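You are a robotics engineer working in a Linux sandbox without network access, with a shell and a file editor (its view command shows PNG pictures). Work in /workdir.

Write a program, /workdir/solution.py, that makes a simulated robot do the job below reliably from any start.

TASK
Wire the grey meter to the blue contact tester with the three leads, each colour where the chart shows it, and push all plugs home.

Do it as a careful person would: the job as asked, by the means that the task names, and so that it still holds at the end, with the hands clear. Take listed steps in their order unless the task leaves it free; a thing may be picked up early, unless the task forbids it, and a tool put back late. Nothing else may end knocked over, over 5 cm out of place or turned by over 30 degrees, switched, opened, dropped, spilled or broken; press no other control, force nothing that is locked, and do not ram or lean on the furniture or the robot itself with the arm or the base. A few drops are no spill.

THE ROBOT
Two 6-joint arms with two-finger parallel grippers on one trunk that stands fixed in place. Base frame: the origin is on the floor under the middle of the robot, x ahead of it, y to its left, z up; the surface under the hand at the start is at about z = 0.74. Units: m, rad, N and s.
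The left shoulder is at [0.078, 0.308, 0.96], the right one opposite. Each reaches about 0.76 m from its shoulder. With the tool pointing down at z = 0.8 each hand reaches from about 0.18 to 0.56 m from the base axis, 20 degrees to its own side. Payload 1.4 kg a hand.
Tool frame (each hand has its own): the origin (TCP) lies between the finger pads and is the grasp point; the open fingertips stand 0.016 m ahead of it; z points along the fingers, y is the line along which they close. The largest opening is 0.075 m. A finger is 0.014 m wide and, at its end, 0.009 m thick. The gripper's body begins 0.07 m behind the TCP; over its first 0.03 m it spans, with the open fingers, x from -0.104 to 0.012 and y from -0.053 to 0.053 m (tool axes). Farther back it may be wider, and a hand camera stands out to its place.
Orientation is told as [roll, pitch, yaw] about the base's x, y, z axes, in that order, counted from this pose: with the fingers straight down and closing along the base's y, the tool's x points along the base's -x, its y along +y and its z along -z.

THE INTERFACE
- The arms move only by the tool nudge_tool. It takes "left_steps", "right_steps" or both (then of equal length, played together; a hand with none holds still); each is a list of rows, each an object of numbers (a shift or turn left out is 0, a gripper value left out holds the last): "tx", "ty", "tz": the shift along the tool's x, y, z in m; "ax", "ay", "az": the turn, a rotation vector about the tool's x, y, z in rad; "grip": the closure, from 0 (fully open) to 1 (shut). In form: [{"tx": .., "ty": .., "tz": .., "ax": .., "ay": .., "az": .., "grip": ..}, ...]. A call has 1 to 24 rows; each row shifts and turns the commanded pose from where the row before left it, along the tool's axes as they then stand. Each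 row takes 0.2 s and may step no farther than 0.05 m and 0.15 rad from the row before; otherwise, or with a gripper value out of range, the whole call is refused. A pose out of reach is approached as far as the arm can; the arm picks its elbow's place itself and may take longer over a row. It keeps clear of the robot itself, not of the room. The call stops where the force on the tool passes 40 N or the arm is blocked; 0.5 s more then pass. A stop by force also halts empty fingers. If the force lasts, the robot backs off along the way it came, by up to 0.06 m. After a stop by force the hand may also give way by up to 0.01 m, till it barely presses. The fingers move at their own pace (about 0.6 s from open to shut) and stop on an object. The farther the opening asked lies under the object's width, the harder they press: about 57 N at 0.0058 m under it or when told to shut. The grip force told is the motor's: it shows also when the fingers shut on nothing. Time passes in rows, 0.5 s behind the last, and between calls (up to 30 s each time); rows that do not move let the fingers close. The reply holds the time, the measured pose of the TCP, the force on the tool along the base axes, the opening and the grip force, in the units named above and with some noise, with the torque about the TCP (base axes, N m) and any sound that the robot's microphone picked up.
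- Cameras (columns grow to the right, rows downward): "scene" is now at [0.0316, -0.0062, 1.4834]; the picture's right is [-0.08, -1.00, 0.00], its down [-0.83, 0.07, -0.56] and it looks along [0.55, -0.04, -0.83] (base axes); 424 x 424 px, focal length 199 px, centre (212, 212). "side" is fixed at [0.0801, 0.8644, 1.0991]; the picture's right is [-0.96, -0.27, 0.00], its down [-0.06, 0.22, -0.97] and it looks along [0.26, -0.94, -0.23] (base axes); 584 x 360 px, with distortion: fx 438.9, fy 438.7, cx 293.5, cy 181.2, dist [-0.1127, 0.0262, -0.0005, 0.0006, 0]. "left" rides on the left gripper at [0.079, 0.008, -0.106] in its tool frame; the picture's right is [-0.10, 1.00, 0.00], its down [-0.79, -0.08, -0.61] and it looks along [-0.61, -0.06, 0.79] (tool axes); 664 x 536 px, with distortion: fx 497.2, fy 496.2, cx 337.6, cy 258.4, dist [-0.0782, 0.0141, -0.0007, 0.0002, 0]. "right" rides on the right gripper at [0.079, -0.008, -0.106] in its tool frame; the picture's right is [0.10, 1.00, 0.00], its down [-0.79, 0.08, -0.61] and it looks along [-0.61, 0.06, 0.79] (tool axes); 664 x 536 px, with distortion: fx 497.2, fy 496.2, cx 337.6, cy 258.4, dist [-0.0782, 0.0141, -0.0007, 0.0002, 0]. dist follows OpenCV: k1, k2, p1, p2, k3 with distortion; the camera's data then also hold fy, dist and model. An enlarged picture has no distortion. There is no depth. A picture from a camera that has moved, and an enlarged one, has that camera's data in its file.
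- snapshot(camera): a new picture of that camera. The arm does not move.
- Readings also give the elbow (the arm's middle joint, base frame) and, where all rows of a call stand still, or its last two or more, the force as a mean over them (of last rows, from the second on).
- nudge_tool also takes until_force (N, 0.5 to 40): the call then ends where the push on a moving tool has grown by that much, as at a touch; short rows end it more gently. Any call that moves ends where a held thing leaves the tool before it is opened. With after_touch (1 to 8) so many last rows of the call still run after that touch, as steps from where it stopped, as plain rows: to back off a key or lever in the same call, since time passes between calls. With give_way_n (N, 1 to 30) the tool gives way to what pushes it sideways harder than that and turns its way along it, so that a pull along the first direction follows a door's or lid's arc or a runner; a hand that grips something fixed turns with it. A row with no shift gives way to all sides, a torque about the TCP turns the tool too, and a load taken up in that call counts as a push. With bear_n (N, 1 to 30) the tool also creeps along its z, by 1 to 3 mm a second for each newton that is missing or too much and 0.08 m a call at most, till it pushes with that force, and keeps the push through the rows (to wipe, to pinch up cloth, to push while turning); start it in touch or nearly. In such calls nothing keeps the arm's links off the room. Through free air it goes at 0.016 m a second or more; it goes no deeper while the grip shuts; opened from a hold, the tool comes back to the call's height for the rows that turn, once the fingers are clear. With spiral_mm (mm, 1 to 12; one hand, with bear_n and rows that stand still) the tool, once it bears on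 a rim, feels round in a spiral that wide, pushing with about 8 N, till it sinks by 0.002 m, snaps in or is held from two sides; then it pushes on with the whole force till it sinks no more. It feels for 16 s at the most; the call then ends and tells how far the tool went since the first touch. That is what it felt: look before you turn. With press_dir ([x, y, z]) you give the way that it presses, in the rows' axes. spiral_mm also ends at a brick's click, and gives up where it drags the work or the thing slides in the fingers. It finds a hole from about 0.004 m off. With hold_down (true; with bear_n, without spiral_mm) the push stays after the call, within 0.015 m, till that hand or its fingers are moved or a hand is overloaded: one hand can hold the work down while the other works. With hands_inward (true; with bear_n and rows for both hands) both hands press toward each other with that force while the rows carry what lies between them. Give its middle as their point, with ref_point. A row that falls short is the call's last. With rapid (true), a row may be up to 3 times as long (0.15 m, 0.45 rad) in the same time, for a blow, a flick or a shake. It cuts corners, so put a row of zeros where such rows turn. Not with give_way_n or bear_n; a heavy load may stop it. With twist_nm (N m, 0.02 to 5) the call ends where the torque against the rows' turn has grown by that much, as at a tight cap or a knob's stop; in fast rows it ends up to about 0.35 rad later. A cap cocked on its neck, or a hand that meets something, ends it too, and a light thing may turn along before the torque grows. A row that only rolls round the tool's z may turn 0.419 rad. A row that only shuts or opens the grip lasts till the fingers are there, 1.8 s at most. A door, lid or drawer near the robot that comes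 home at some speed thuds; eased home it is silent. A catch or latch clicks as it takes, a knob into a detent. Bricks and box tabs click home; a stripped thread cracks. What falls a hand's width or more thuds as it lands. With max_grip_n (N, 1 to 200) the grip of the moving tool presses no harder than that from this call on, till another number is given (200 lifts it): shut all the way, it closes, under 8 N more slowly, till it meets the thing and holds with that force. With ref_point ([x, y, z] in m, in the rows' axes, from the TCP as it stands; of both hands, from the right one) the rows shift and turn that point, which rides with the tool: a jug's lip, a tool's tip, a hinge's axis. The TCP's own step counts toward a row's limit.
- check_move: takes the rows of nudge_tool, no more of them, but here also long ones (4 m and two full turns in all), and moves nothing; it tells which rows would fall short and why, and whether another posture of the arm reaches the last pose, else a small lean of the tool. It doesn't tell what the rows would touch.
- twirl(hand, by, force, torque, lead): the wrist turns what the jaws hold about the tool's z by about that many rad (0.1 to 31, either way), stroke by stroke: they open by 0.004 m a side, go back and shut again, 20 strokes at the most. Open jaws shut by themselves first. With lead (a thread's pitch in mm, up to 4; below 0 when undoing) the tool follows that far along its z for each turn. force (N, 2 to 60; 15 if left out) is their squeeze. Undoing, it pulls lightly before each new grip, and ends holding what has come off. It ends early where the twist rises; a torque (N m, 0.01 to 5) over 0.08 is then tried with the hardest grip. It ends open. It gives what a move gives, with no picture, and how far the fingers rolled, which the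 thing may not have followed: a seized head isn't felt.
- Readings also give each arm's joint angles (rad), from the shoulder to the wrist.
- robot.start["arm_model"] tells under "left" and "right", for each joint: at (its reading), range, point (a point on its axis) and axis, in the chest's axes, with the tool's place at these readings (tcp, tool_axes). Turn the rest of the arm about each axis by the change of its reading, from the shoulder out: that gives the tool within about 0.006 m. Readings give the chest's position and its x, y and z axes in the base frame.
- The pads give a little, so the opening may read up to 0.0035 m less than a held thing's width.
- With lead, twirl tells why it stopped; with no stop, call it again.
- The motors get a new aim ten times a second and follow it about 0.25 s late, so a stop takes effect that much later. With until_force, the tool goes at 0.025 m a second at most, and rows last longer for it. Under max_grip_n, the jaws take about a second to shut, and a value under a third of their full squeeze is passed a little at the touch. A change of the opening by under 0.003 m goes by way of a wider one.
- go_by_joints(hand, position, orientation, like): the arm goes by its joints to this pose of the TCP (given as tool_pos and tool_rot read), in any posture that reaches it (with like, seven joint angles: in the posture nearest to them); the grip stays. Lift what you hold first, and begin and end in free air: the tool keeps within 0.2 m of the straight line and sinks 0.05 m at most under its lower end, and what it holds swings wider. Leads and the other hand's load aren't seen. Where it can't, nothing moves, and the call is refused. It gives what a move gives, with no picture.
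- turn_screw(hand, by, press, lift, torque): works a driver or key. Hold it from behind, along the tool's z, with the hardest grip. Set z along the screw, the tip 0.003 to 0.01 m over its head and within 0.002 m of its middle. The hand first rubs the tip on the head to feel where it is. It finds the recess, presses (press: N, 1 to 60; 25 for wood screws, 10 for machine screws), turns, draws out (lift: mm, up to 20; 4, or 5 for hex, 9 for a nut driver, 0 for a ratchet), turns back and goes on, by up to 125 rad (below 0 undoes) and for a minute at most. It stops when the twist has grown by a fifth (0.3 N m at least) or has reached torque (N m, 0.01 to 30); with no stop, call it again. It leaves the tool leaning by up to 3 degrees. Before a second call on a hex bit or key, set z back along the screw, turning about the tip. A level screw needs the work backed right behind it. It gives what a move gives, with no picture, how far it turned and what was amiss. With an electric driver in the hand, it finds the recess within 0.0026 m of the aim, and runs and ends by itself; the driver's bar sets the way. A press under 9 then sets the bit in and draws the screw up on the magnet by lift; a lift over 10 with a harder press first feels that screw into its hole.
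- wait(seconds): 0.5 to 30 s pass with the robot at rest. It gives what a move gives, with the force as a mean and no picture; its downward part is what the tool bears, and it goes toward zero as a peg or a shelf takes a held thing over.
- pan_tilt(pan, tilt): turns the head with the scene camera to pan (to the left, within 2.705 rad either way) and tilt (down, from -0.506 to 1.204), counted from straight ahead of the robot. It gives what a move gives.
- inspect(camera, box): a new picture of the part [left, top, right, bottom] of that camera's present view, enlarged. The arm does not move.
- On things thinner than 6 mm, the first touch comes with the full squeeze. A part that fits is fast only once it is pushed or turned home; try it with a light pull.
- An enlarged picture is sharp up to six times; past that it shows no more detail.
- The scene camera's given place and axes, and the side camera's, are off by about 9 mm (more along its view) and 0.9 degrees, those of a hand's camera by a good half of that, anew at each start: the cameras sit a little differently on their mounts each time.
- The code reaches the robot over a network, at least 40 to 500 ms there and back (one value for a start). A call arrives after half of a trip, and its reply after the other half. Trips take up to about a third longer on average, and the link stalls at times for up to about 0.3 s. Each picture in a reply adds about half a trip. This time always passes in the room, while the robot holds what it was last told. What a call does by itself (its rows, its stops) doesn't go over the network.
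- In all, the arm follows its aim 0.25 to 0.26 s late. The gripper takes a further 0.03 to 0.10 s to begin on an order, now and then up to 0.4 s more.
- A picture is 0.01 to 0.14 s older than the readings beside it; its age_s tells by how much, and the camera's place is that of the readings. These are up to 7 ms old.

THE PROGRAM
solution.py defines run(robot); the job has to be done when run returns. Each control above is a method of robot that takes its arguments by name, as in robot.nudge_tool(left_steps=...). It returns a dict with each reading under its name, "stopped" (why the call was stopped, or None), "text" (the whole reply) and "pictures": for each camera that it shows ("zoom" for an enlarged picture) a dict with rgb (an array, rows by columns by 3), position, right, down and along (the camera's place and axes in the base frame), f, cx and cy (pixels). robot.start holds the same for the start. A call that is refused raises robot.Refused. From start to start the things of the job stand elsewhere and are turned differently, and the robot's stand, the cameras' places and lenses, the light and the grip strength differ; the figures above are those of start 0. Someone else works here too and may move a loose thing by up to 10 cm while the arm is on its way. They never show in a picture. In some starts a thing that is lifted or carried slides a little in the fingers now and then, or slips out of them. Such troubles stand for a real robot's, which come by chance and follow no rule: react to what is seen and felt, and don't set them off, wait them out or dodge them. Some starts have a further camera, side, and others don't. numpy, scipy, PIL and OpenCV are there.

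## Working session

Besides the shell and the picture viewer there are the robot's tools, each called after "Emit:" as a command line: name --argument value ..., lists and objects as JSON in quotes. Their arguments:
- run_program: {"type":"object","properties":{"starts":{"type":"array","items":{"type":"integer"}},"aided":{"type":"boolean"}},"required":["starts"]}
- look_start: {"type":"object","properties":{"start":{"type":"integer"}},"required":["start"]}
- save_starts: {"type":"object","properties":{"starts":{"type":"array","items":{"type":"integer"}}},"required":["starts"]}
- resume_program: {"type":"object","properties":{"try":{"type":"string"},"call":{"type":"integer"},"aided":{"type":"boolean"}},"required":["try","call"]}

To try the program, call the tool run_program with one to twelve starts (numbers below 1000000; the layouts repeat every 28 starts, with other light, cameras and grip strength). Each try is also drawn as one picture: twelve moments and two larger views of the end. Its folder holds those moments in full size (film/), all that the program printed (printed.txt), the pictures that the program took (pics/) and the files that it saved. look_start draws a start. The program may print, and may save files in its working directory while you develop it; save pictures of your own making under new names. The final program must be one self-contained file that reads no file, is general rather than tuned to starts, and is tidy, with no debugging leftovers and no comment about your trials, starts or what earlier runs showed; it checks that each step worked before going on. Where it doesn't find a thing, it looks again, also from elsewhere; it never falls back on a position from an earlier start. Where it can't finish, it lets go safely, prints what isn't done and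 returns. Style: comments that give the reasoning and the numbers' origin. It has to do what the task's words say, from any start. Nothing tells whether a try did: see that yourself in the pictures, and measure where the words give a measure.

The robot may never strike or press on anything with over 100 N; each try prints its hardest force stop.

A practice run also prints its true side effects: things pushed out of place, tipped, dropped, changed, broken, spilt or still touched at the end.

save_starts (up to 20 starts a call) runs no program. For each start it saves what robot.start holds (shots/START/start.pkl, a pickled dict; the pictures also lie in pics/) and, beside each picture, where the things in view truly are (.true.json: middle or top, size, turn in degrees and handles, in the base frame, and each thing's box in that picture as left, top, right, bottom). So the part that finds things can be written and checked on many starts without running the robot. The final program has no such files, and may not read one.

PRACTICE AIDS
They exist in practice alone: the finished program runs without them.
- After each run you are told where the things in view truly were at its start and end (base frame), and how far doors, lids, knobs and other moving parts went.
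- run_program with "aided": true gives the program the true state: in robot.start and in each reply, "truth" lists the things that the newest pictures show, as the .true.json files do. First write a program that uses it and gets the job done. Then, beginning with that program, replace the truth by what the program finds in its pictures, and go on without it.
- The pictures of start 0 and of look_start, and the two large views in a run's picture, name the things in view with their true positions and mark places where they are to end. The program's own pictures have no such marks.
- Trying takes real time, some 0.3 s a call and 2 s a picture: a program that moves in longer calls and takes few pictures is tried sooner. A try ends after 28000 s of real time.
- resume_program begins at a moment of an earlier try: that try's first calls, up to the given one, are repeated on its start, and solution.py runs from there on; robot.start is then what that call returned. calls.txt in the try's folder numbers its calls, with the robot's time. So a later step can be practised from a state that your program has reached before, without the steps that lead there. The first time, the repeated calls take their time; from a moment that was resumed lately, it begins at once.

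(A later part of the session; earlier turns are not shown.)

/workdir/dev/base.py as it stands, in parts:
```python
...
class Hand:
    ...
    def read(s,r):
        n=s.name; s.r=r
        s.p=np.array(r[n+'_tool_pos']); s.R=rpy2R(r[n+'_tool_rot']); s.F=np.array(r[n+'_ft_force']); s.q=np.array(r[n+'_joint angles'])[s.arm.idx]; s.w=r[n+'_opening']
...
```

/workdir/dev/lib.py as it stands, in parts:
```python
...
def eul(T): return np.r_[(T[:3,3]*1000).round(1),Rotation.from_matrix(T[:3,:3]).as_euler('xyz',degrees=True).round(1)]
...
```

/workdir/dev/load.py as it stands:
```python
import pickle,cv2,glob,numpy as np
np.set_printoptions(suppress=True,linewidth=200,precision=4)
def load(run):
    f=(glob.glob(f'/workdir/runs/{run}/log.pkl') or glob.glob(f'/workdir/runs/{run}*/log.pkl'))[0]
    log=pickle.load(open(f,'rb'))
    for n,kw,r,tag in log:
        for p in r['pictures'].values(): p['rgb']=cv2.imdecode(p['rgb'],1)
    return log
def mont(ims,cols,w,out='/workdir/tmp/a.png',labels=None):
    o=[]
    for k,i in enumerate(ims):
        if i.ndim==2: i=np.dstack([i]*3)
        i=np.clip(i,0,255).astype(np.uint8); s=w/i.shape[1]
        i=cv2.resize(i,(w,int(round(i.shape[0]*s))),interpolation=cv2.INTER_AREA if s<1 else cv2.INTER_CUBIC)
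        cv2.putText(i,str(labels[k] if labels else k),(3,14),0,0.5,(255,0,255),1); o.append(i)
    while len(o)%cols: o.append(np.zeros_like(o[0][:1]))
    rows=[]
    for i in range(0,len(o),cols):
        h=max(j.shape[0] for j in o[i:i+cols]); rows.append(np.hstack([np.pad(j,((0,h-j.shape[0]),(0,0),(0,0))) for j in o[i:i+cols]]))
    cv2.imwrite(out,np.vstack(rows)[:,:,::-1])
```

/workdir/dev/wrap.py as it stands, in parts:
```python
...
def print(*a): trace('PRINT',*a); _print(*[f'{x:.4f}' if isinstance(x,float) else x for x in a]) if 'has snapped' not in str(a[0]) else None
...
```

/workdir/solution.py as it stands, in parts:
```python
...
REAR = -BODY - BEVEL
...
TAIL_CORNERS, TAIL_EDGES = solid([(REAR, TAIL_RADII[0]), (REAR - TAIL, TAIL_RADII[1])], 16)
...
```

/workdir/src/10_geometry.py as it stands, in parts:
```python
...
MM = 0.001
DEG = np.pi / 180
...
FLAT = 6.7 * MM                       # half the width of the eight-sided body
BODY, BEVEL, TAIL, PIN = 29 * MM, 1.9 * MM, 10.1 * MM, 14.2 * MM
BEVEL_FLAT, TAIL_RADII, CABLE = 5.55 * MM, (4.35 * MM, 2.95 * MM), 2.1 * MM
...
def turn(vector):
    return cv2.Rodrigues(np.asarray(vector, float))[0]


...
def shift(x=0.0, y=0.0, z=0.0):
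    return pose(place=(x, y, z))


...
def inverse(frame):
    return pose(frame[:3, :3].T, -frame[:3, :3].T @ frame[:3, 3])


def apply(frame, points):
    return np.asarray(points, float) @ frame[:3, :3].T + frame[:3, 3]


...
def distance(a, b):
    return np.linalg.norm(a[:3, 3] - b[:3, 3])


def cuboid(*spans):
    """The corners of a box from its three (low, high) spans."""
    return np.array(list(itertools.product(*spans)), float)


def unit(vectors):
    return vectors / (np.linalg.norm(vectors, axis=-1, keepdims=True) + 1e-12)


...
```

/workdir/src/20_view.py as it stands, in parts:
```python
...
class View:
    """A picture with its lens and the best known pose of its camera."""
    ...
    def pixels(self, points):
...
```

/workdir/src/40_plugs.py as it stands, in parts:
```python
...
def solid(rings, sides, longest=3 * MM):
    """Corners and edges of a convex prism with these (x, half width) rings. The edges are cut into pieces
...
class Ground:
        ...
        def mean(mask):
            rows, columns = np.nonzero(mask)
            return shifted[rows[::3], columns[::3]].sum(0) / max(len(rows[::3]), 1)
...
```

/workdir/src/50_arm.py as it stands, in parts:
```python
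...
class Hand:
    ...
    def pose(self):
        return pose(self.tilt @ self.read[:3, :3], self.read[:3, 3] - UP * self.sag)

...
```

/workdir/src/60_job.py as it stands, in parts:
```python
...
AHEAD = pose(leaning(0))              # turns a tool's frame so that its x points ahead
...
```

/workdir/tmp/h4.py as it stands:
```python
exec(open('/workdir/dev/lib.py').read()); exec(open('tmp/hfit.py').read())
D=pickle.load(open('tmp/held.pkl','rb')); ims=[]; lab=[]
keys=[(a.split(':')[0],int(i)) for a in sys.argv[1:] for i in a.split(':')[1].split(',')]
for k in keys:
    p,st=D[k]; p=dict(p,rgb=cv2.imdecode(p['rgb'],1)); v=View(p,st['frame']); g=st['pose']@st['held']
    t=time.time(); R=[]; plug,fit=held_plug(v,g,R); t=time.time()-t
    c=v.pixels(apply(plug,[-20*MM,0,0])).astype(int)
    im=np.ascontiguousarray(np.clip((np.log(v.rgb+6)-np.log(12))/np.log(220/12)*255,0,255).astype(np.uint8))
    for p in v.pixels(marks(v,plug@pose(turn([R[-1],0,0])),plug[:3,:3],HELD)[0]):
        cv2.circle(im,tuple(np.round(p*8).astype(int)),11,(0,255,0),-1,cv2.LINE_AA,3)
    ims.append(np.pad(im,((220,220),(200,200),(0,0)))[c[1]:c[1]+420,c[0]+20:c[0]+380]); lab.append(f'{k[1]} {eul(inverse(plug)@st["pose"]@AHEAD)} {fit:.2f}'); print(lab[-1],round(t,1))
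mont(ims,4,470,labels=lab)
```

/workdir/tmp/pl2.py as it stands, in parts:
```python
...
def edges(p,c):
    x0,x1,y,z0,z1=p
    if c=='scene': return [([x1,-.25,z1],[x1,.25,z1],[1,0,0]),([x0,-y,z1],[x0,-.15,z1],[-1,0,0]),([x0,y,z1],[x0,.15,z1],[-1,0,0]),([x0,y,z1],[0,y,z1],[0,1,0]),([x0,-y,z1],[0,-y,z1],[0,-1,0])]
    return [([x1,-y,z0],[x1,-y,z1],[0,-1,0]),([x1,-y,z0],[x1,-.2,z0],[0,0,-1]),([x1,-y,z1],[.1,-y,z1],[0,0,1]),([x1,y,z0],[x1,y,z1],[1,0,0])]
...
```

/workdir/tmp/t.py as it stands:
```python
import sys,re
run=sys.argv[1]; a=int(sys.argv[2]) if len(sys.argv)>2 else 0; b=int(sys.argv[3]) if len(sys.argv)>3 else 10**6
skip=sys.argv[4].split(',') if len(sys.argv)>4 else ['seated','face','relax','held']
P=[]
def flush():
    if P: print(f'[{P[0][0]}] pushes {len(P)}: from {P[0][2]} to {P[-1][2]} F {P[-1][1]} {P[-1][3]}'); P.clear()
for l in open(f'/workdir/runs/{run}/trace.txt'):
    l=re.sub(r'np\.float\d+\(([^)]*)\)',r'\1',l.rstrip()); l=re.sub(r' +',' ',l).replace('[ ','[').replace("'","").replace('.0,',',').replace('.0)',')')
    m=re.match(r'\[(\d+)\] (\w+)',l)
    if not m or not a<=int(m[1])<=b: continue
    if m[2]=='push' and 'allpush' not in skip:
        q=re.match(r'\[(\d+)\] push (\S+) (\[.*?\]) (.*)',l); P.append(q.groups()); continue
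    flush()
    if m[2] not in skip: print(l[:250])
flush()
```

View /workdir/tmp/a.png

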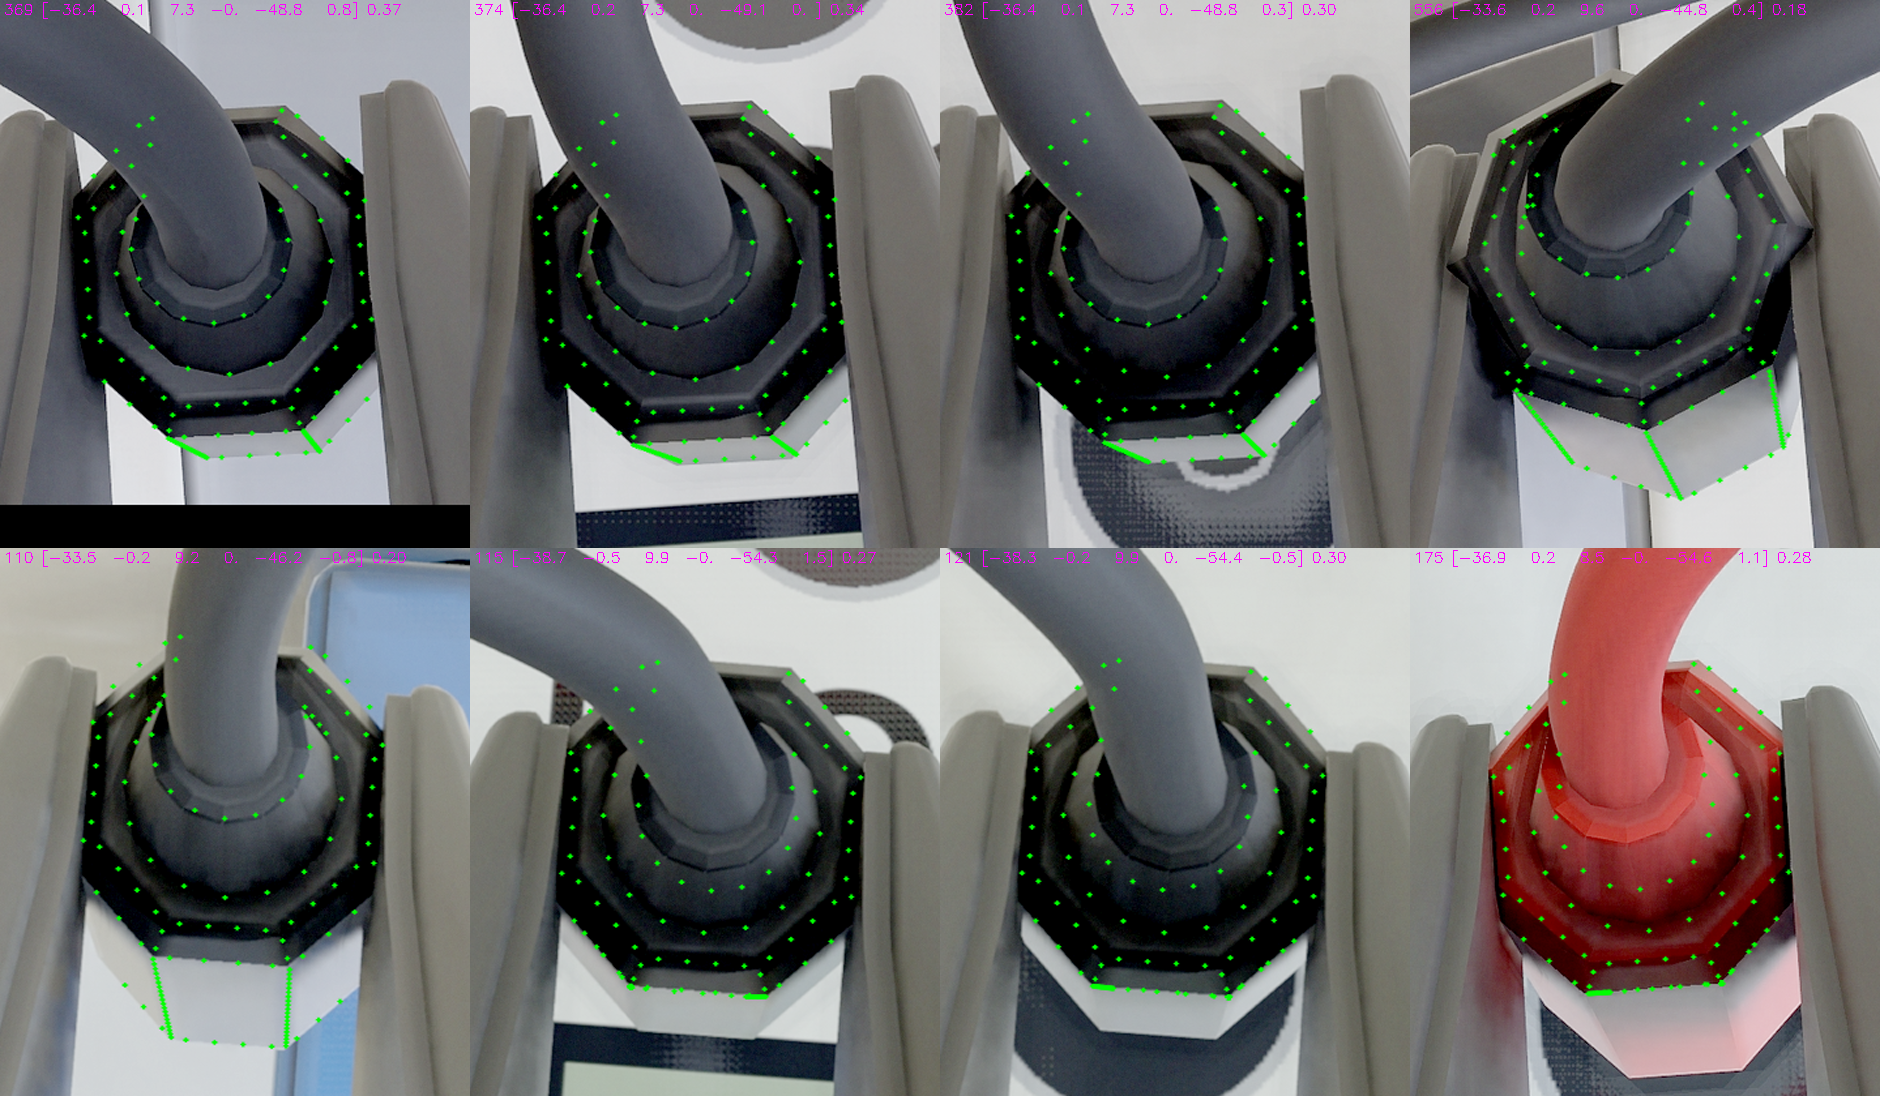

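```bash
cd /workdir && cat > tmp/hfit.py <<'E'
HALF=12; ANTI=1.0; PRIOR=0.01; SIGNED=2.0
HELD=np.concatenate([solid([(0, FLAT), (-BODY, FLAT), (REAR, BEVEL_FLAT)], 8, 1.5*MM)[1], TAIL_EDGES])
def marks(view, frame, upright, edges):
    eye = apply(inverse(frame), view.frame[:3, 3])
    ends = apply(frame, edges[:, :2])
    x, y, z = ((ends.mean(1) - frame[:3,3]) @ upright).T
    facing = np.einsum("eij,ej->ei", edges[:, 2:], unit(eye - edges[:, 0]))
    ring = edges[:, 0, 0] == edges[:, 1, 0]
    keep = (facing.max(1) > 0) & (np.abs(y) < FLAT - 0.8 * MM) & ((z > 0) | (np.abs(y) > 2.5 * MM)) & (ring | (x > REAR) | (facing.min(1) < 0))
    normals = np.diff(view.pixels(ends[keep]), axis=1)[:, 0] @ [[0, 1], [-1, 0]]
    middles = ends[keep].mean(1)
    outward = view.pixels(middles + MM * (middles - frame[:3, 3] - x[keep, None] * frame[:3, 0]) / FLAT) - view.pixels(middles)
    normals *= np.sign((normals * outward).sum(1, keepdims=True))
    light = (1 - np.clip(facing[keep], 0, 1)) ** 3
    step = np.abs(light[:, 0] - light[:, 1]) * (ring[keep] | (facing[keep].min(1) < 0)) * (x[keep] < -BODY + 0.1 * MM)
    return middles, np.linalg.norm(normals, axis=1), unit(normals), x[keep], step

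def held_plug(view, guess, dbg=None):
    pixel = distance(guess, view.frame) / view.focal[0]
    def steps(span, step):
        return np.arange(-span, span + step / 2, step)
    pivot = shift(-BODY, 0, FLAT)
    rear, roll = guess @ pivot, 0.0
    r0 = rear[:3,3]
    for part, blur, turns, moves in (
            ("rear", 0.15, (np.arange(-15, 23, 7.5), [0], [0]), ([0], steps(1, 0.2), steps(7, 0.15))),
            ("rear", 0.08, (steps(4, 2), [0], [0]), (steps(6, 1), steps(0.2, 0.1), steps(0.3, 0.1))),
            ("front", 0.09, ([0], steps(21, 0.3), steps(3, 0.6)), ([0], [0], [0])),
            ("all", 0.06, (steps(2, 1), steps(0.3, 0.15), steps(0.4, 0.2)), (steps(2, 0.5), steps(0.1, 0.05), steps(0.1, 0.05)))):
        sigma = blur * MM / pixel
        down, right = np.array(np.gradient(cv2.GaussianBlur(view.rgb, (0, 0), sigma), axis=(0, 1))) * sigma * 2.5
        tensor = ((right + 1j * down) ** 2).mean(2)
        size = np.sqrt(np.abs(tensor)).astype(np.float32) + 1e-6
        ridge = cv2.morphologyEx(size, cv2.MORPH_TOPHAT, cv2.getStructuringElement(cv2.MORPH_ELLIPSE, (2 * int(2 * sigma) + 1,) * 2))
        tensor *= ridge / (ridge + HALF) / size ** 2
        field = np.dstack([tensor.real, tensor.imag, np.tanh(right[..., 2] / 60), np.tanh(down[..., 2] / 60)]).astype(np.float32)
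        def shown(points, normals):
            seen = cv2.remap(field, view.pixels(points).astype(np.float32), None, cv2.INTER_LINEAR)
            return np.maximum((seen[..., :2] @ [1, 1j] * (normals @ [1, -1j]) ** 2).real, 0), (seen[..., 2:] * normals).sum(-1)
        sight = unit(rear[:3, 3] - view.frame[:3, 3])
        across = unit(np.cross(sight, rear[:3, 1]))
        moves = cuboid(*moves) * MM @ [sight, np.cross(across, sight), across]
        best = (-np.inf, None, 0.0)
        for more, pitch, yaw in cuboid(*turns) * DEG:
            upright = rear @ pose(turn([0, pitch, yaw])) @ inverse(pivot)
            frame = upright @ pose(turn([roll + more, 0, 0]))
            middles, lengths, normals, xs, step = marks(view, frame, upright[:3, :3], HELD)
            span = np.diff(view.pixels(apply(upright, [[-BODY, 0, FLAT], [0, 0, FLAT]])), axis=0)[0, 1]
            keep = {"rear": xs < -BODY + 0.1 * MM, "front": (xs > -BODY + 0.1 * MM) | (xs < REAR - 0.1 * MM), "all": xs < 1}[part]
            if abs(span) < 5 * sigma:
                keep &= xs < -BODY + 0.1 * MM
            middles, lengths, normals, step, xs = middles[keep], lengths[keep], normals[keep], step[keep], xs[keep]
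            edge, signed = shown(middles + moves[:, None], normals)
            scores = (edge - 0.05 + (part != "front") * SIGNED * step * signed) @ lengths
            total = lengths.sum()
            scores = scores - PRIOR * 20 * MM / pixel * np.abs((rear[:3,3] + moves - r0) @ sight) / MM
            keep = xs > -0.1 * MM
            backs = np.arange(4 * sigma, span - 5 * sigma, sigma) / span * BODY
            if len(backs) and keep.any():
                scores = scores - ANTI * (shown(middles[keep] - backs[:, None, None] * frame[:3, 0], normals[keep])[0] @ lengths[keep]).max()
            if scores.max() > best[0]:
                best = scores.max(), shift(*moves[scores.argmax()]) @ upright, scores.max() * pixel / MM, roll + more
        rear, roll = best[1] @ pivot, best[3]
        if part == "front": fit = best[2]
        if dbg is not None: dbg.append(roll)
    return best[1], fit
E
cat > tmp/h5.py <<'E'
exec(open('/workdir/dev/lib.py').read()); exec(open('tmp/hfit.py').read())
from multiprocessing import Pool
cv2.setNumThreads(1)
D=pickle.load(open('tmp/held.pkl','rb'))
groups=[]; 
for k in D:
    if sys.argv[1:] and not any(a in k[0] for a in sys.argv[1:]): continue
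    st=D[k][1]
    if st['held'][0,0]>0 or st['opening']<0.01: continue
    if groups and groups[-1][-1][0]==k[0] and k[1]-groups[-1][-1][1]<27 and D[groups[-1][-1]][1]['job']==st['job']: groups[-1].append(k)
    else: groups.append([k])
def do(g):
    held=D[g[0]][1]['held']; out=f"{g[0][0]} {D[g[0]][1]['job'][0]:6} {eul(inverse(held))[[0,2,4]]}"
    for k in g:
        p,st=D[k]; v=View(dict(p,rgb=cv2.imdecode(p['rgb'],1)),st['frame']); R=[]
        plug,fit=held_plug(v,st['pose']@held,R); held=inverse(st['pose'])@plug
        h=inverse(held); e=Rotation.from_matrix((h@AHEAD)[:3,:3]).as_euler('yxz',degrees=True)
        out+=f" | {k[1]}: {h[0,3]*1e3:.1f} {h[2,3]*1e3:.1f} p{-e[0]:.1f} y{e[2]:.1f} r{R[-1]/DEG:.0f} f{fit:.1f}"
    return out
with Pool(2) as P:
    for o in P.imap(do,groups): print(o)
E
time python3 tmp/h5.py
```

```text
014_start14 yellow [-34.5   9.9  40. ] | 35: -34.4 10.2 p40.9 y-0.2 r2 f5.0 | 38: -34.9 10.3 p40.8 y0.0 r-2 f14.0 | 45: -34.4 10.2 p40.9 y0.4 r-2 f10.1 | 66: -30.4 9.5 p38.5 y0.8 r0 f10.0
014_start14 black  [-34.2   9.8  45. ] | 110: -40.3 10.1 p45.9 y-0.8 r-1 f4.0 | 115: -36.9 10.4 p50.4 y0.4 r0 f8.0 | 121: -36.9 10.4 p50.4 y0.4 r0 f10.6
014_start14 red    [-34.2  10.2  45. ] | 165: -33.9 9.3 p46.0 y-0.4 r0 f10.8 | 170: -33.9 9.3 p46.0 y-0.4 r2 f8.6 | 175: -33.9 9.3 p46.0 y-0.4 r1 f13.7
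014_start14 red    [-34.5  11.1  40. ] | 211: -33.2 10.1 p40.9 y-0.0 r0 f11.2 | 216: -33.2 10.1 p40.7 y0.4 r0 f12.4 | 221: -37.1 11.1 p40.5 y0.2 r0 f8.4
014_start14 yellow [-34.2  10.1  45. ] | 260: -33.2 9.7 p44.1 y-0.8 r0 f6.0 | 265: -33.2 9.7 p44.1 y-0.6 r0 f12.5 | 271: -33.7 9.8 p44.1 y-0.6 r1 f15.9
014_start14 black  [-33.  13.  45.] | 313: -35.4 11.6 p46.0 y-3.0 r-1 f1.7
015_start14 yellow [-34.5  10.3  40. ] | 33: -34.5 10.2 p40.6 y-1.0 r6 f8.6 | 36: -33.5 10.0 p40.7 y-0.4 r0 f13.7 | 41: -33.5 10.0 p40.7 y-0.2 r0 f12.1
015_start14 black  [-34.5  11.1  40. ] | 93: -34.7 10.3 p41.2 y-0.2 r0 f6.1 | 96: -34.3 10.1 p41.5 y0.2 r0 f8.1 | 100: -33.8 10.0 p41.2 y0.2 r0 f11.8
015_start14 black  [-34.2  10.1  45. ] | 141: -34.5 9.0 p47.2 y-0.6 r0 f10.7 | 146: -33.5 8.6 p47.1 y-1.0 r15 f4.5 | 151: -34.5 9.1 p47.2 y-0.4 r1 f10.3
015_start14 red    [-34.5  10.8  40. ] | 195: -34.7 10.0 p41.3 y0.6 r-2 f8.9 | 200: -34.7 10.1 p41.2 y0.6 r-1 f10.6 | 204: -34.7 10.1 p41.2 y0.6 r-1 f12.8
015_start14 red    [-34.2  10.4  45. ] | 243: -31.9 9.2 p44.7 y0.2 r1 f10.0 | 248: -31.9 9.2 p44.7 y-0.2 r2 f9.3 | 252: -31.9 9.2 p44.5 y-0.2 r2 f15.5
015_start14 yellow [-34.2  10.1  45. ] | 288: -31.9 9.0 p45.2 y-0.4 r0 f4.9 | 293: -34.3 9.5 p44.9 y-0.8 r0 f10.5 | 300: -34.3 9.5 p44.9 y-0.8 r0 f18.4
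015_start2 black  [-34.5  10.3  40. ] | 42: -33.5 9.9 p40.7 y-0.8 r0 f12.3 | 45: -33.0 9.8 p40.7 y-0.2 r0 f8.6 | 52: -28.7 8.9 p40.9 y-0.2 r0 f6.0
015_start2 yellow [-34.5   9.7  40. ] | 93: -37.3 10.7 p40.6 y1.4 r0 f5.0 | 96: -34.9 10.2 p40.9 y0.6 r0 f10.0 | 102: -34.9 10.2 p40.9 y0.4 r0 f14.6
015_start2 yellow [-34.2   9.5  45. ] | 141: -33.7 9.5 p45.8 y-0.0 r0 f9.0 | 144: -34.2 9.5 p45.6 y-0.0 r0 f10.7 | 149: -34.2 9.5 p45.6 y-0.0 r0 f10.5
015_start2 red    [-34.5  10.   40. ] | 196: -34.4 10.4 p40.5 y0.8 r0 f9.5 | 201: -33.9 10.3 p40.5 y0.4 r0 f9.0 | 209: -33.9 10.3 p40.5 y0.4 r0 f12.5
015_start2 red    [-34.2  10.1  45. ] | 251: -32.3 9.4 p44.4 y1.4 r-1 f7.9 | 256: -32.8 9.5 p44.4 y0.8 r-2 f6.9 | 261: -32.3 9.4 p44.4 y0.8 r-2 f11.7
015_start2 black  [-34.2  11.2  45. ] | 369: -36.8 7.3 p48.7 y0.8 r1 f6.5 | 374: -36.2 7.3 p48.7 y0.4 r1 f7.2 | 382: -36.2 7.3 p48.7 y0.2 r1 f6.9
015_start2 black  [-34.2   9.4  45. ] | 556: -33.7 9.6 p44.8 y0.6 r22 f4.8 | 559: -29.7 9.2 p44.8 y0.2 r20 f2.7 | 564: -29.2 9.1 p45.0 y0.2 r22 f11.3
015_start3 black  [-34.5  11.5  40. ] | 36: -34.7 9.0 p43.2 y-0.4 r0 f4.3 | 39: -34.7 9.0 p43.2 y-0.4 r0 f10.9 | 44: -35.1 9.2 p43.0 y-0.4 r0 f10.7
015_start3 yellow [-34.2  10.8  45. ] | 86: -35.4 10.1 p45.4 y1.0 r2 f6.9 | 91: -34.6 10.9 p42.3 y0.8 r0 f7.1 | 95: -37.1 11.8 p45.2 y-1.2 r0 f7.0
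015_start3 red    [-34.5  11.4  40. ] | 139: -34.9 10.1 p41.1 y0.2 r1 f9.7 | 144: -34.9 10.1 p40.9 y0.2 r0 f15.9 | 149: -34.4 9.9 p40.9 y-0.0 r0 f16.5
015_start3 yellow [-34.5  11.5  40. ] | 195: -34.0 9.5 p40.6 y0.4 r-4 f7.5 | 198: -33.6 9.3 p45.4 y-1.0 r1 f3.9 | 206: -35.1 9.7 p44.6 y-0.6 r1 f3.7
015_start3 red    [-34.2  10.   45. ] | 244: -33.3 9.6 p45.8 y0.2 r1 f8.3 | 249: -33.3 9.6 p45.8 y-0.0 r1 f7.1 | 255: -33.3 9.6 p45.8 y-0.0 r1 f13.4
015_start3 black  [-34.2  12.2  45. ] | 302: -31.5 12.2 p48.6 y1.4 r1 f5.9 | 307: -31.0 13.4 p49.6 y-0.0 r0 f4.0 | 312: -31.0 13.4 p49.6 y-0.0 r0 f10.1
015_start20 black  [-34.2  17.4  45. ] | 42: -38.2 9.0 p56.5 y-1.2 r-9 f0.6 | 45: -31.3 9.1 p46.0 y0.2 r0 f5.4 | 49: -31.3 9.1 p46.0 y0.2 r0 f7.2 | 61: -31.2 9.3 p44.2 y0.2 r0 f7.2
015_start20 yellow [-34.2  10.3  45. ] | 106: -32.4 9.6 p46.1 y-0.0 r0 f4.4 | 109: -33.8 10.0 p45.6 y-0.0 r-10 f5.2 | 116: -33.3 9.9 p45.6 y-0.0 r0 f14.0
015_start20 yellow [-29.   14.3  18. ] | 155: -31.6 11.2 p22.2 y0.4 r-1 f4.5 | 158: -34.1 13.5 p19.8 y1.0 r0 f4.9
015_start20 yellow [-29.   12.1  18. ] | 193: -28.0 13.8 p15.6 y-0.0 r-7 f14.1 | 198: -28.3 14.2 p15.9 y-0.2 r-9 f2.3 | 202: -26.5 12.6 p16.3 y0.6 r-3 f6.7 | 227: -27.7 13.5 p16.3 y1.0 r-6 f5.7 | 250: -27.6 13.6 p16.0 y1.6 r-6 f4.8 | 271: -26.5 13.4 p11.9 y2.0 r-6 f2.9 | 278: -27.4 13.9 p16.7 y0.6 r-6 f4.8
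015_start20 yellow [-29.   13.5  12. ] | 316: -30.3 11.8 p17.7 y-0.4 r-6 f3.1 | 320: -29.6 11.1 p17.8 y-0.6 r-8 f5.1 | 325: -29.2 10.8 p18.7 y-0.8 r22 f6.6
015_start20 red    [-34.2  10.1  45. ] | 384: -31.6 9.9 p43.2 y0.2 r-1 f9.8
015_start20 red    [-34.2  10.7  45. ] | 419: -31.8 9.9 p44.7 y-1.0 r2 f7.9 | 422: -31.8 9.9 p44.7 y-0.6 r2 f7.8 | 427: -31.8 9.9 p44.7 y-0.4 r2 f8.8
015_start20 red    [-34.5  12.7  40. ] | 494: -36.7 10.2 p43.7 y1.0 r-1 f7.2 | 499: -36.8 10.3 p43.7 y-0.2 r-1 f11.5 | 506: -36.8 10.3 p43.7 y-0.2 r-1 f11.4
real	3m8.566s
user	5m59.401s
sys	0m3.612s
```

```bash
cd /workdir && python3 tmp/h4.py 015_start3:91,198,206 015_start2:52 015_start20:202,227,250,325 >/dev/null; python3 tmp/t.py 015_start20 191 283 allpush,seated | cut -c1-130
```

```text
[191] grip -0.75 11.90 [-0.4 1.1 -0.2]
[193] held [-6.4 0.2 2.7 -0. 0.3 0. ] [-22.6 -0.2 9.2 180. 18.3 180. ] 0.56 0.12
[197] face [-0.7 1.5 -0.3 0.1 0.2 0.2]
[198] held [3.9 -0. -2.6 0. -1.8 -0. ] [-28.2 -0.3 14. -180. 16.5 -180. ] 0.76 0.06
[200] face [-0. -0.6 0.4 0.1 -0.1 0.1]
[202] held [2.1 0.1 -1.4 0. 0. 0. ] [-28.3 -0.2 14. -180. 16.5 -180. ] 0.77 0.05
[203] face [-0.3 -0.5 -0.1 0. 0.1 -0.2]
[211] push 2 [-18.7 0.4 -1.1] [-7.7 0.1 3.9]
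[212] push 3.50 [-17.9 0.4 0. ] [-7.2 -0.1 -2.2]
[213] push 3.50 [-17.7 -0.2 -0.3] [-8.8 0.5 1.5]
[214] push 5.00 [-17.3 -0.1 0.1] [-7.8 0.3 0.2]
[215] push 6.50 [-17.1 0.6 0.2] [-8. -0.7 -0.4]
[216] push 8.00 [-16.4 0.2 0.3] [-9.1 -0.3 1.5]
[217] push 9.50 [-15.6 0.5 0.5] [-10.3 -0.3 5.4]
[218] push 9.50 [-15.7 0. 0.5] [-12.7 0.5 1.7]
[219] relax [-19.3 0.5 -0.7] [-1.5 0.6 5. ]
[227] held [2.3 0.3 -1.6 0. 0. 0. ] [-28.5 -0.4 14.2 -180. 16.5 -180. ] 0.80 0.05
[228] face [0.5 0.4 0.4 -0.1 -0. 0.2]
[235] push 2 [-18.9 0.4 -1.5] [-7.9 -0.1 2.6]
[236] push 2.00 [-18.7 0. -1.2] [-7.9 -0.3 1.8]
[237] push 3.50 [-18.1 -0.2 -0.5] [-8.5 -0.2 -1.4]
[238] push 5.00 [-17.5 -0.3 -0.3] [-9.7 -0.4 -0.8]
[239] push 6.50 [-17.1 0.3 -0.4] [-8.2 -0.5 3.8]
[240] push 8.00 [-16.5 -0.2 -0. ] [-12.9 -0.7 -1.6]
[241] push 9.50 [-15.6 -0.5 0.4] [-16.1 -0.4 -3.3]
[242] relax [-18.9 -0.1 -0.9] [-2.9 -0.3 0.5]
[250] held [1.7 0.1 -1.2 0. 0.2 -0. ] [-28.1 -0.3 13.9 -180. 16.7 180. ] 0.81 0.06
[251] face [0.2 0.5 0.2 0.2 -0.1 0.3]
[259] push 2 [-18.6 0.3 -2.3] [-5.9 0.6 -1. ]
[260] push 2.00 [-18.7 0.7 -2.1] [-5.2 0.4 -2.8]
[261] push 3.50 [-18. -0.4 -0.1] [-2.7 0.5 -1.4]
[262] push 5.00 [-17.1 -0.5 0.2] [-10.5 -0.4 -1.6]
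[263] push 5.00 [-17.2 -0.6 0.2] [-10.5 0.1 -0.5]
[264] push 6.50 [-16.8 0. 0.3] [-10. -0.4 0.2]
[265] push 8.00 [-16.3 0.9 0.4] [-10.6 -0.9 1.7]
[266] push 9.50 [-15.6 -0.1 0.9] [-14.9 -0.6 -1.9]
[267] relax [-18.7 -0.4 0.6] [-5.4 -0.6 1.5]
[271] held [1.4 -0. 1.3 -0. -4.7 -0. ] [-26.9 -0.2 13.8 -180. 12. 180. ] 0.81 0.06
[272] face [0. 0.5 -0.5 0.1 0. 0.2]
[274] push 2 [-23.4 -0.3 0.4] [-12.8 -4.6 30.7]
[275] push 3.50 [-22.9 -0.3 0.4] [-14.5 -3.8 31.4]
[276] relax [-24.3 -0.4 -0.4] [-8.7 -4.7 28.8]
[278] held [1. 0. -0.6 -0. -0.3 -0. ] [-26.3 -0.1 13.2 -180. 11.7 180. ] 0.78 0.07
[279] face [-2.4 0.7 -5. 0.4 0.7 0.3]
[280] STOP stopped in row 1 (right hand): the force on the tool passed its limit at 48 N (the readings are from after the stop); t
[281] PRINT Trying again: the right arm was stopped (stopped in row 1 (right hand): the force on the tool passed its limit at 48 N
```

View /workdir/tmp/a.png

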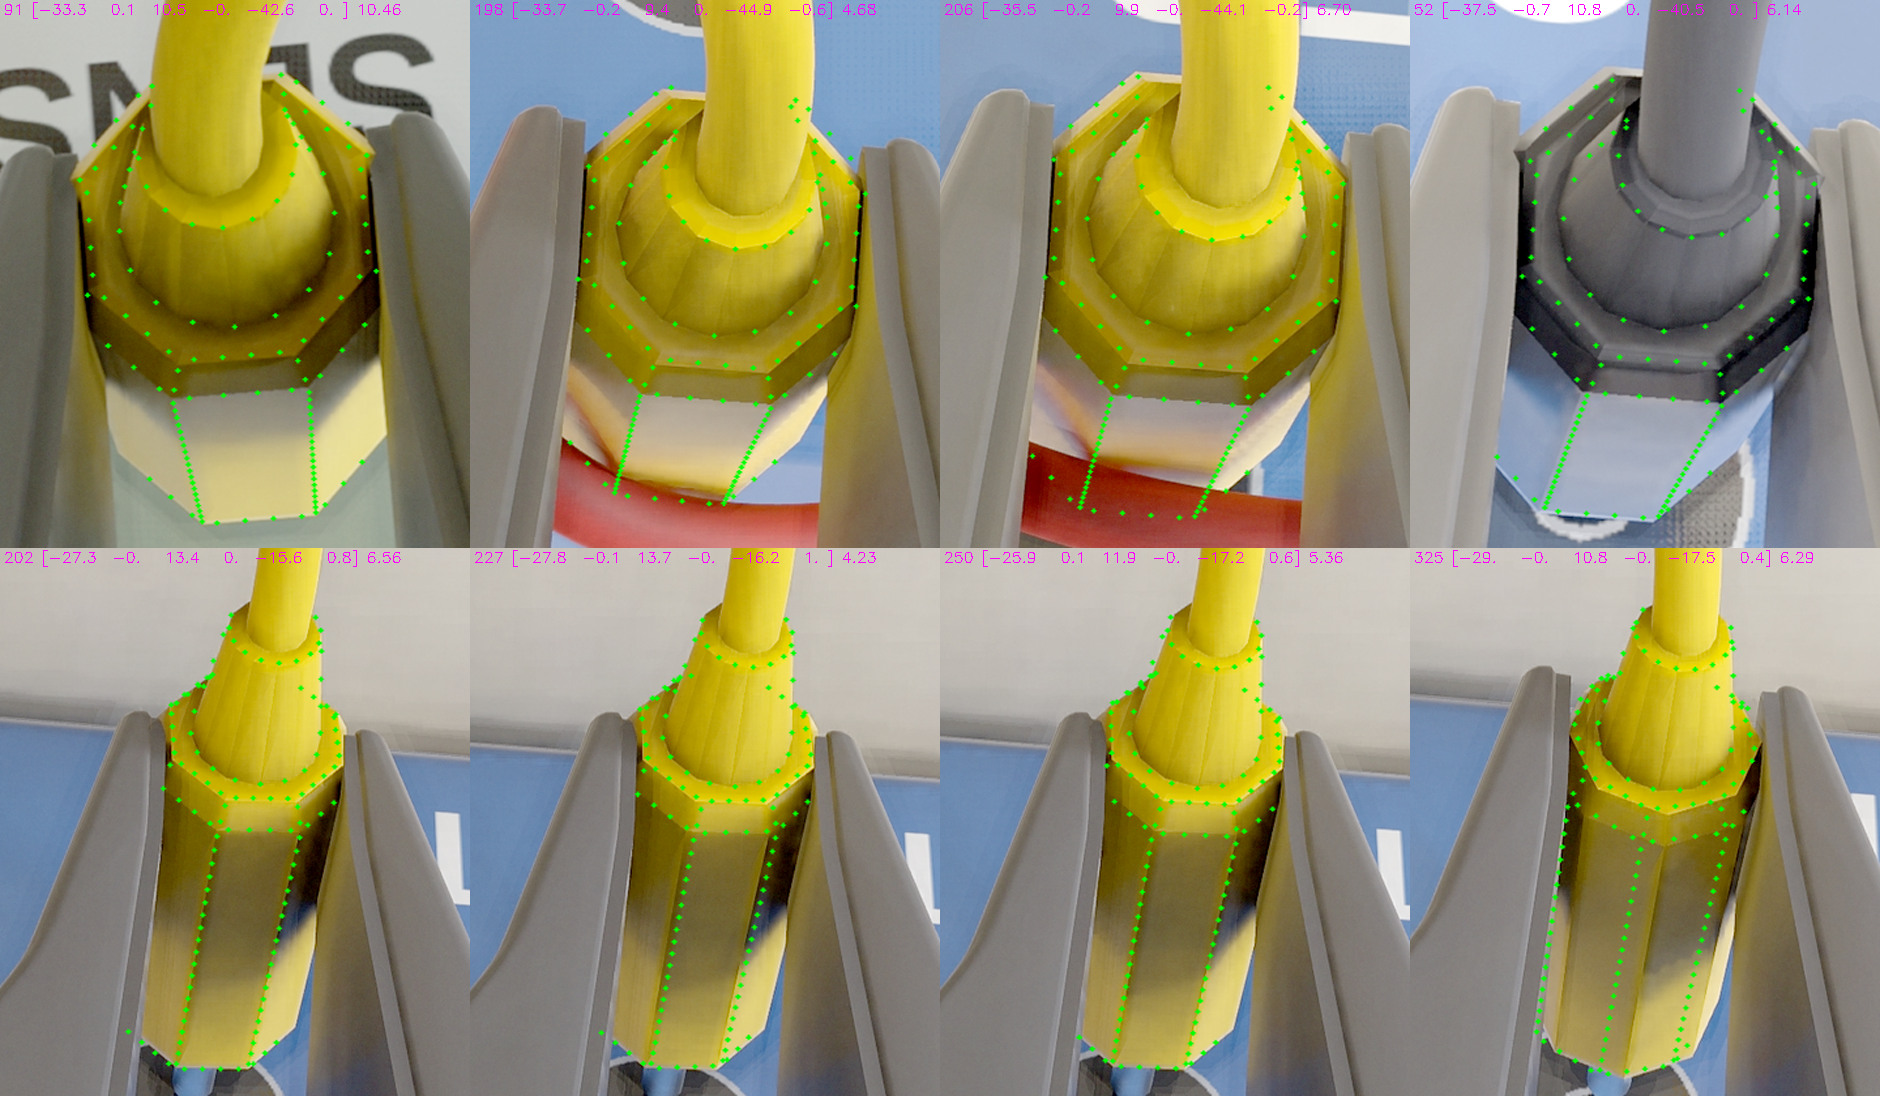

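```bash
cd /workdir && python3 - <<'E'
import pickle,numpy as np,glob
np.set_printoptions(suppress=True,precision=1,linewidth=200)
for run in ['015_start14','015_start3','015_start2']:
    log=pickle.load(open(f'runs/{run}/log.pkl','rb'))
    last=[r['truth'] for n,k,r,t in log if n=='snapshot' and k['camera']=='scene' and r.get('truth')][-1]
    th=last['things'] if isinstance(last,dict) else last
    if run=='015_start14':
        for x in th: print({k:v for k,v in x.items() if k not in('box',)})
    B=[x for x in th if 'meter' in x['name'] or 'tester' in x['name']]
    for b in B:
        h=np.radians(b['yaw']+90) if 'yaw' in b else None
        if h is None: h=np.radians([v for k,v in b.items() if 'turn' in k or 'yaw' in k][0]+90)
        R=np.array([[np.cos(h),np.sin(h),0],[-np.sin(h),np.cos(h),0],[0,0,1]])
        print(run,b['name'],[R@(np.array(x['centre'])-[*b['centre'][:2],0.74])*1000 for x in th if 'plug' in x['name'] and np.linalg.norm(np.subtract(x['centre'],b['centre']))<0.115])
E
```

```text
{'name': 'black test lead', 'centre': [0.369, -0.023, 0.763], 'corners': [[0.491, -0.084, 0.787], [0.472, 0.01, 0.787], [0.283, 0.029, 0.746], [0.293, -0.036, 0.746]], 'top_z': 0.787}
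{'name': 'black plug', 'centre': [0.498, 0.011, 0.787], 'size': [0.013, 0.013, 0.056], 'yaw': -87.0, 'tilt': 90, 'foot_top_z': [0.78, 0.794]}
{'name': 'black plug', 'centre': [0.517, -0.085, 0.787], 'size': [0.013, 0.013, 0.056], 'yaw': -91.0, 'tilt': 90, 'foot_top_z': [0.78, 0.794]}
{'name': 'yellow test lead', 'centre': [0.433, 0.008, 0.76], 'corners': [[0.425, -0.201, 0.761], [0.488, -0.216, 0.786], [0.423, 0.171, 0.746], [0.396, 0.181, 0.774]], 'top_z': 0.806}
{'name': 'yellow plug', 'centre': [0.493, 0.099, 0.787], 'size': [0.013, 0.013, 0.056], 'yaw': -87.0, 'tilt': 89, 'foot_top_z': [0.78, 0.794]}
{'name': 'yellow plug', 'centre': [0.514, -0.216, 0.787], 'size': [0.013, 0.013, 0.056], 'yaw': -92.0, 'tilt': 91, 'foot_top_z': [0.78, 0.794]}
{'name': 'red test lead', 'centre': [0.346, -0.009, 0.753], 'corners': [[0.328, -0.192, 0.742], [0.49, -0.128, 0.787], [0.463, 0.141, 0.787], [0.29, 0.165, 0.742]], 'top_z': 0.787}
{'name': 'red plug', 'centre': [0.489, 0.143, 0.787], 'size': [0.013, 0.013, 0.056], 'yaw': -87.0, 'tilt': 91, 'foot_top_z': [0.78, 0.794]}
{'name': 'red plug', 'centre': [0.516, -0.129, 0.787], 'size': [0.013, 0.013, 0.056], 'yaw': -91.0, 'tilt': 90, 'foot_top_z': [0.78, 0.794]}
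```

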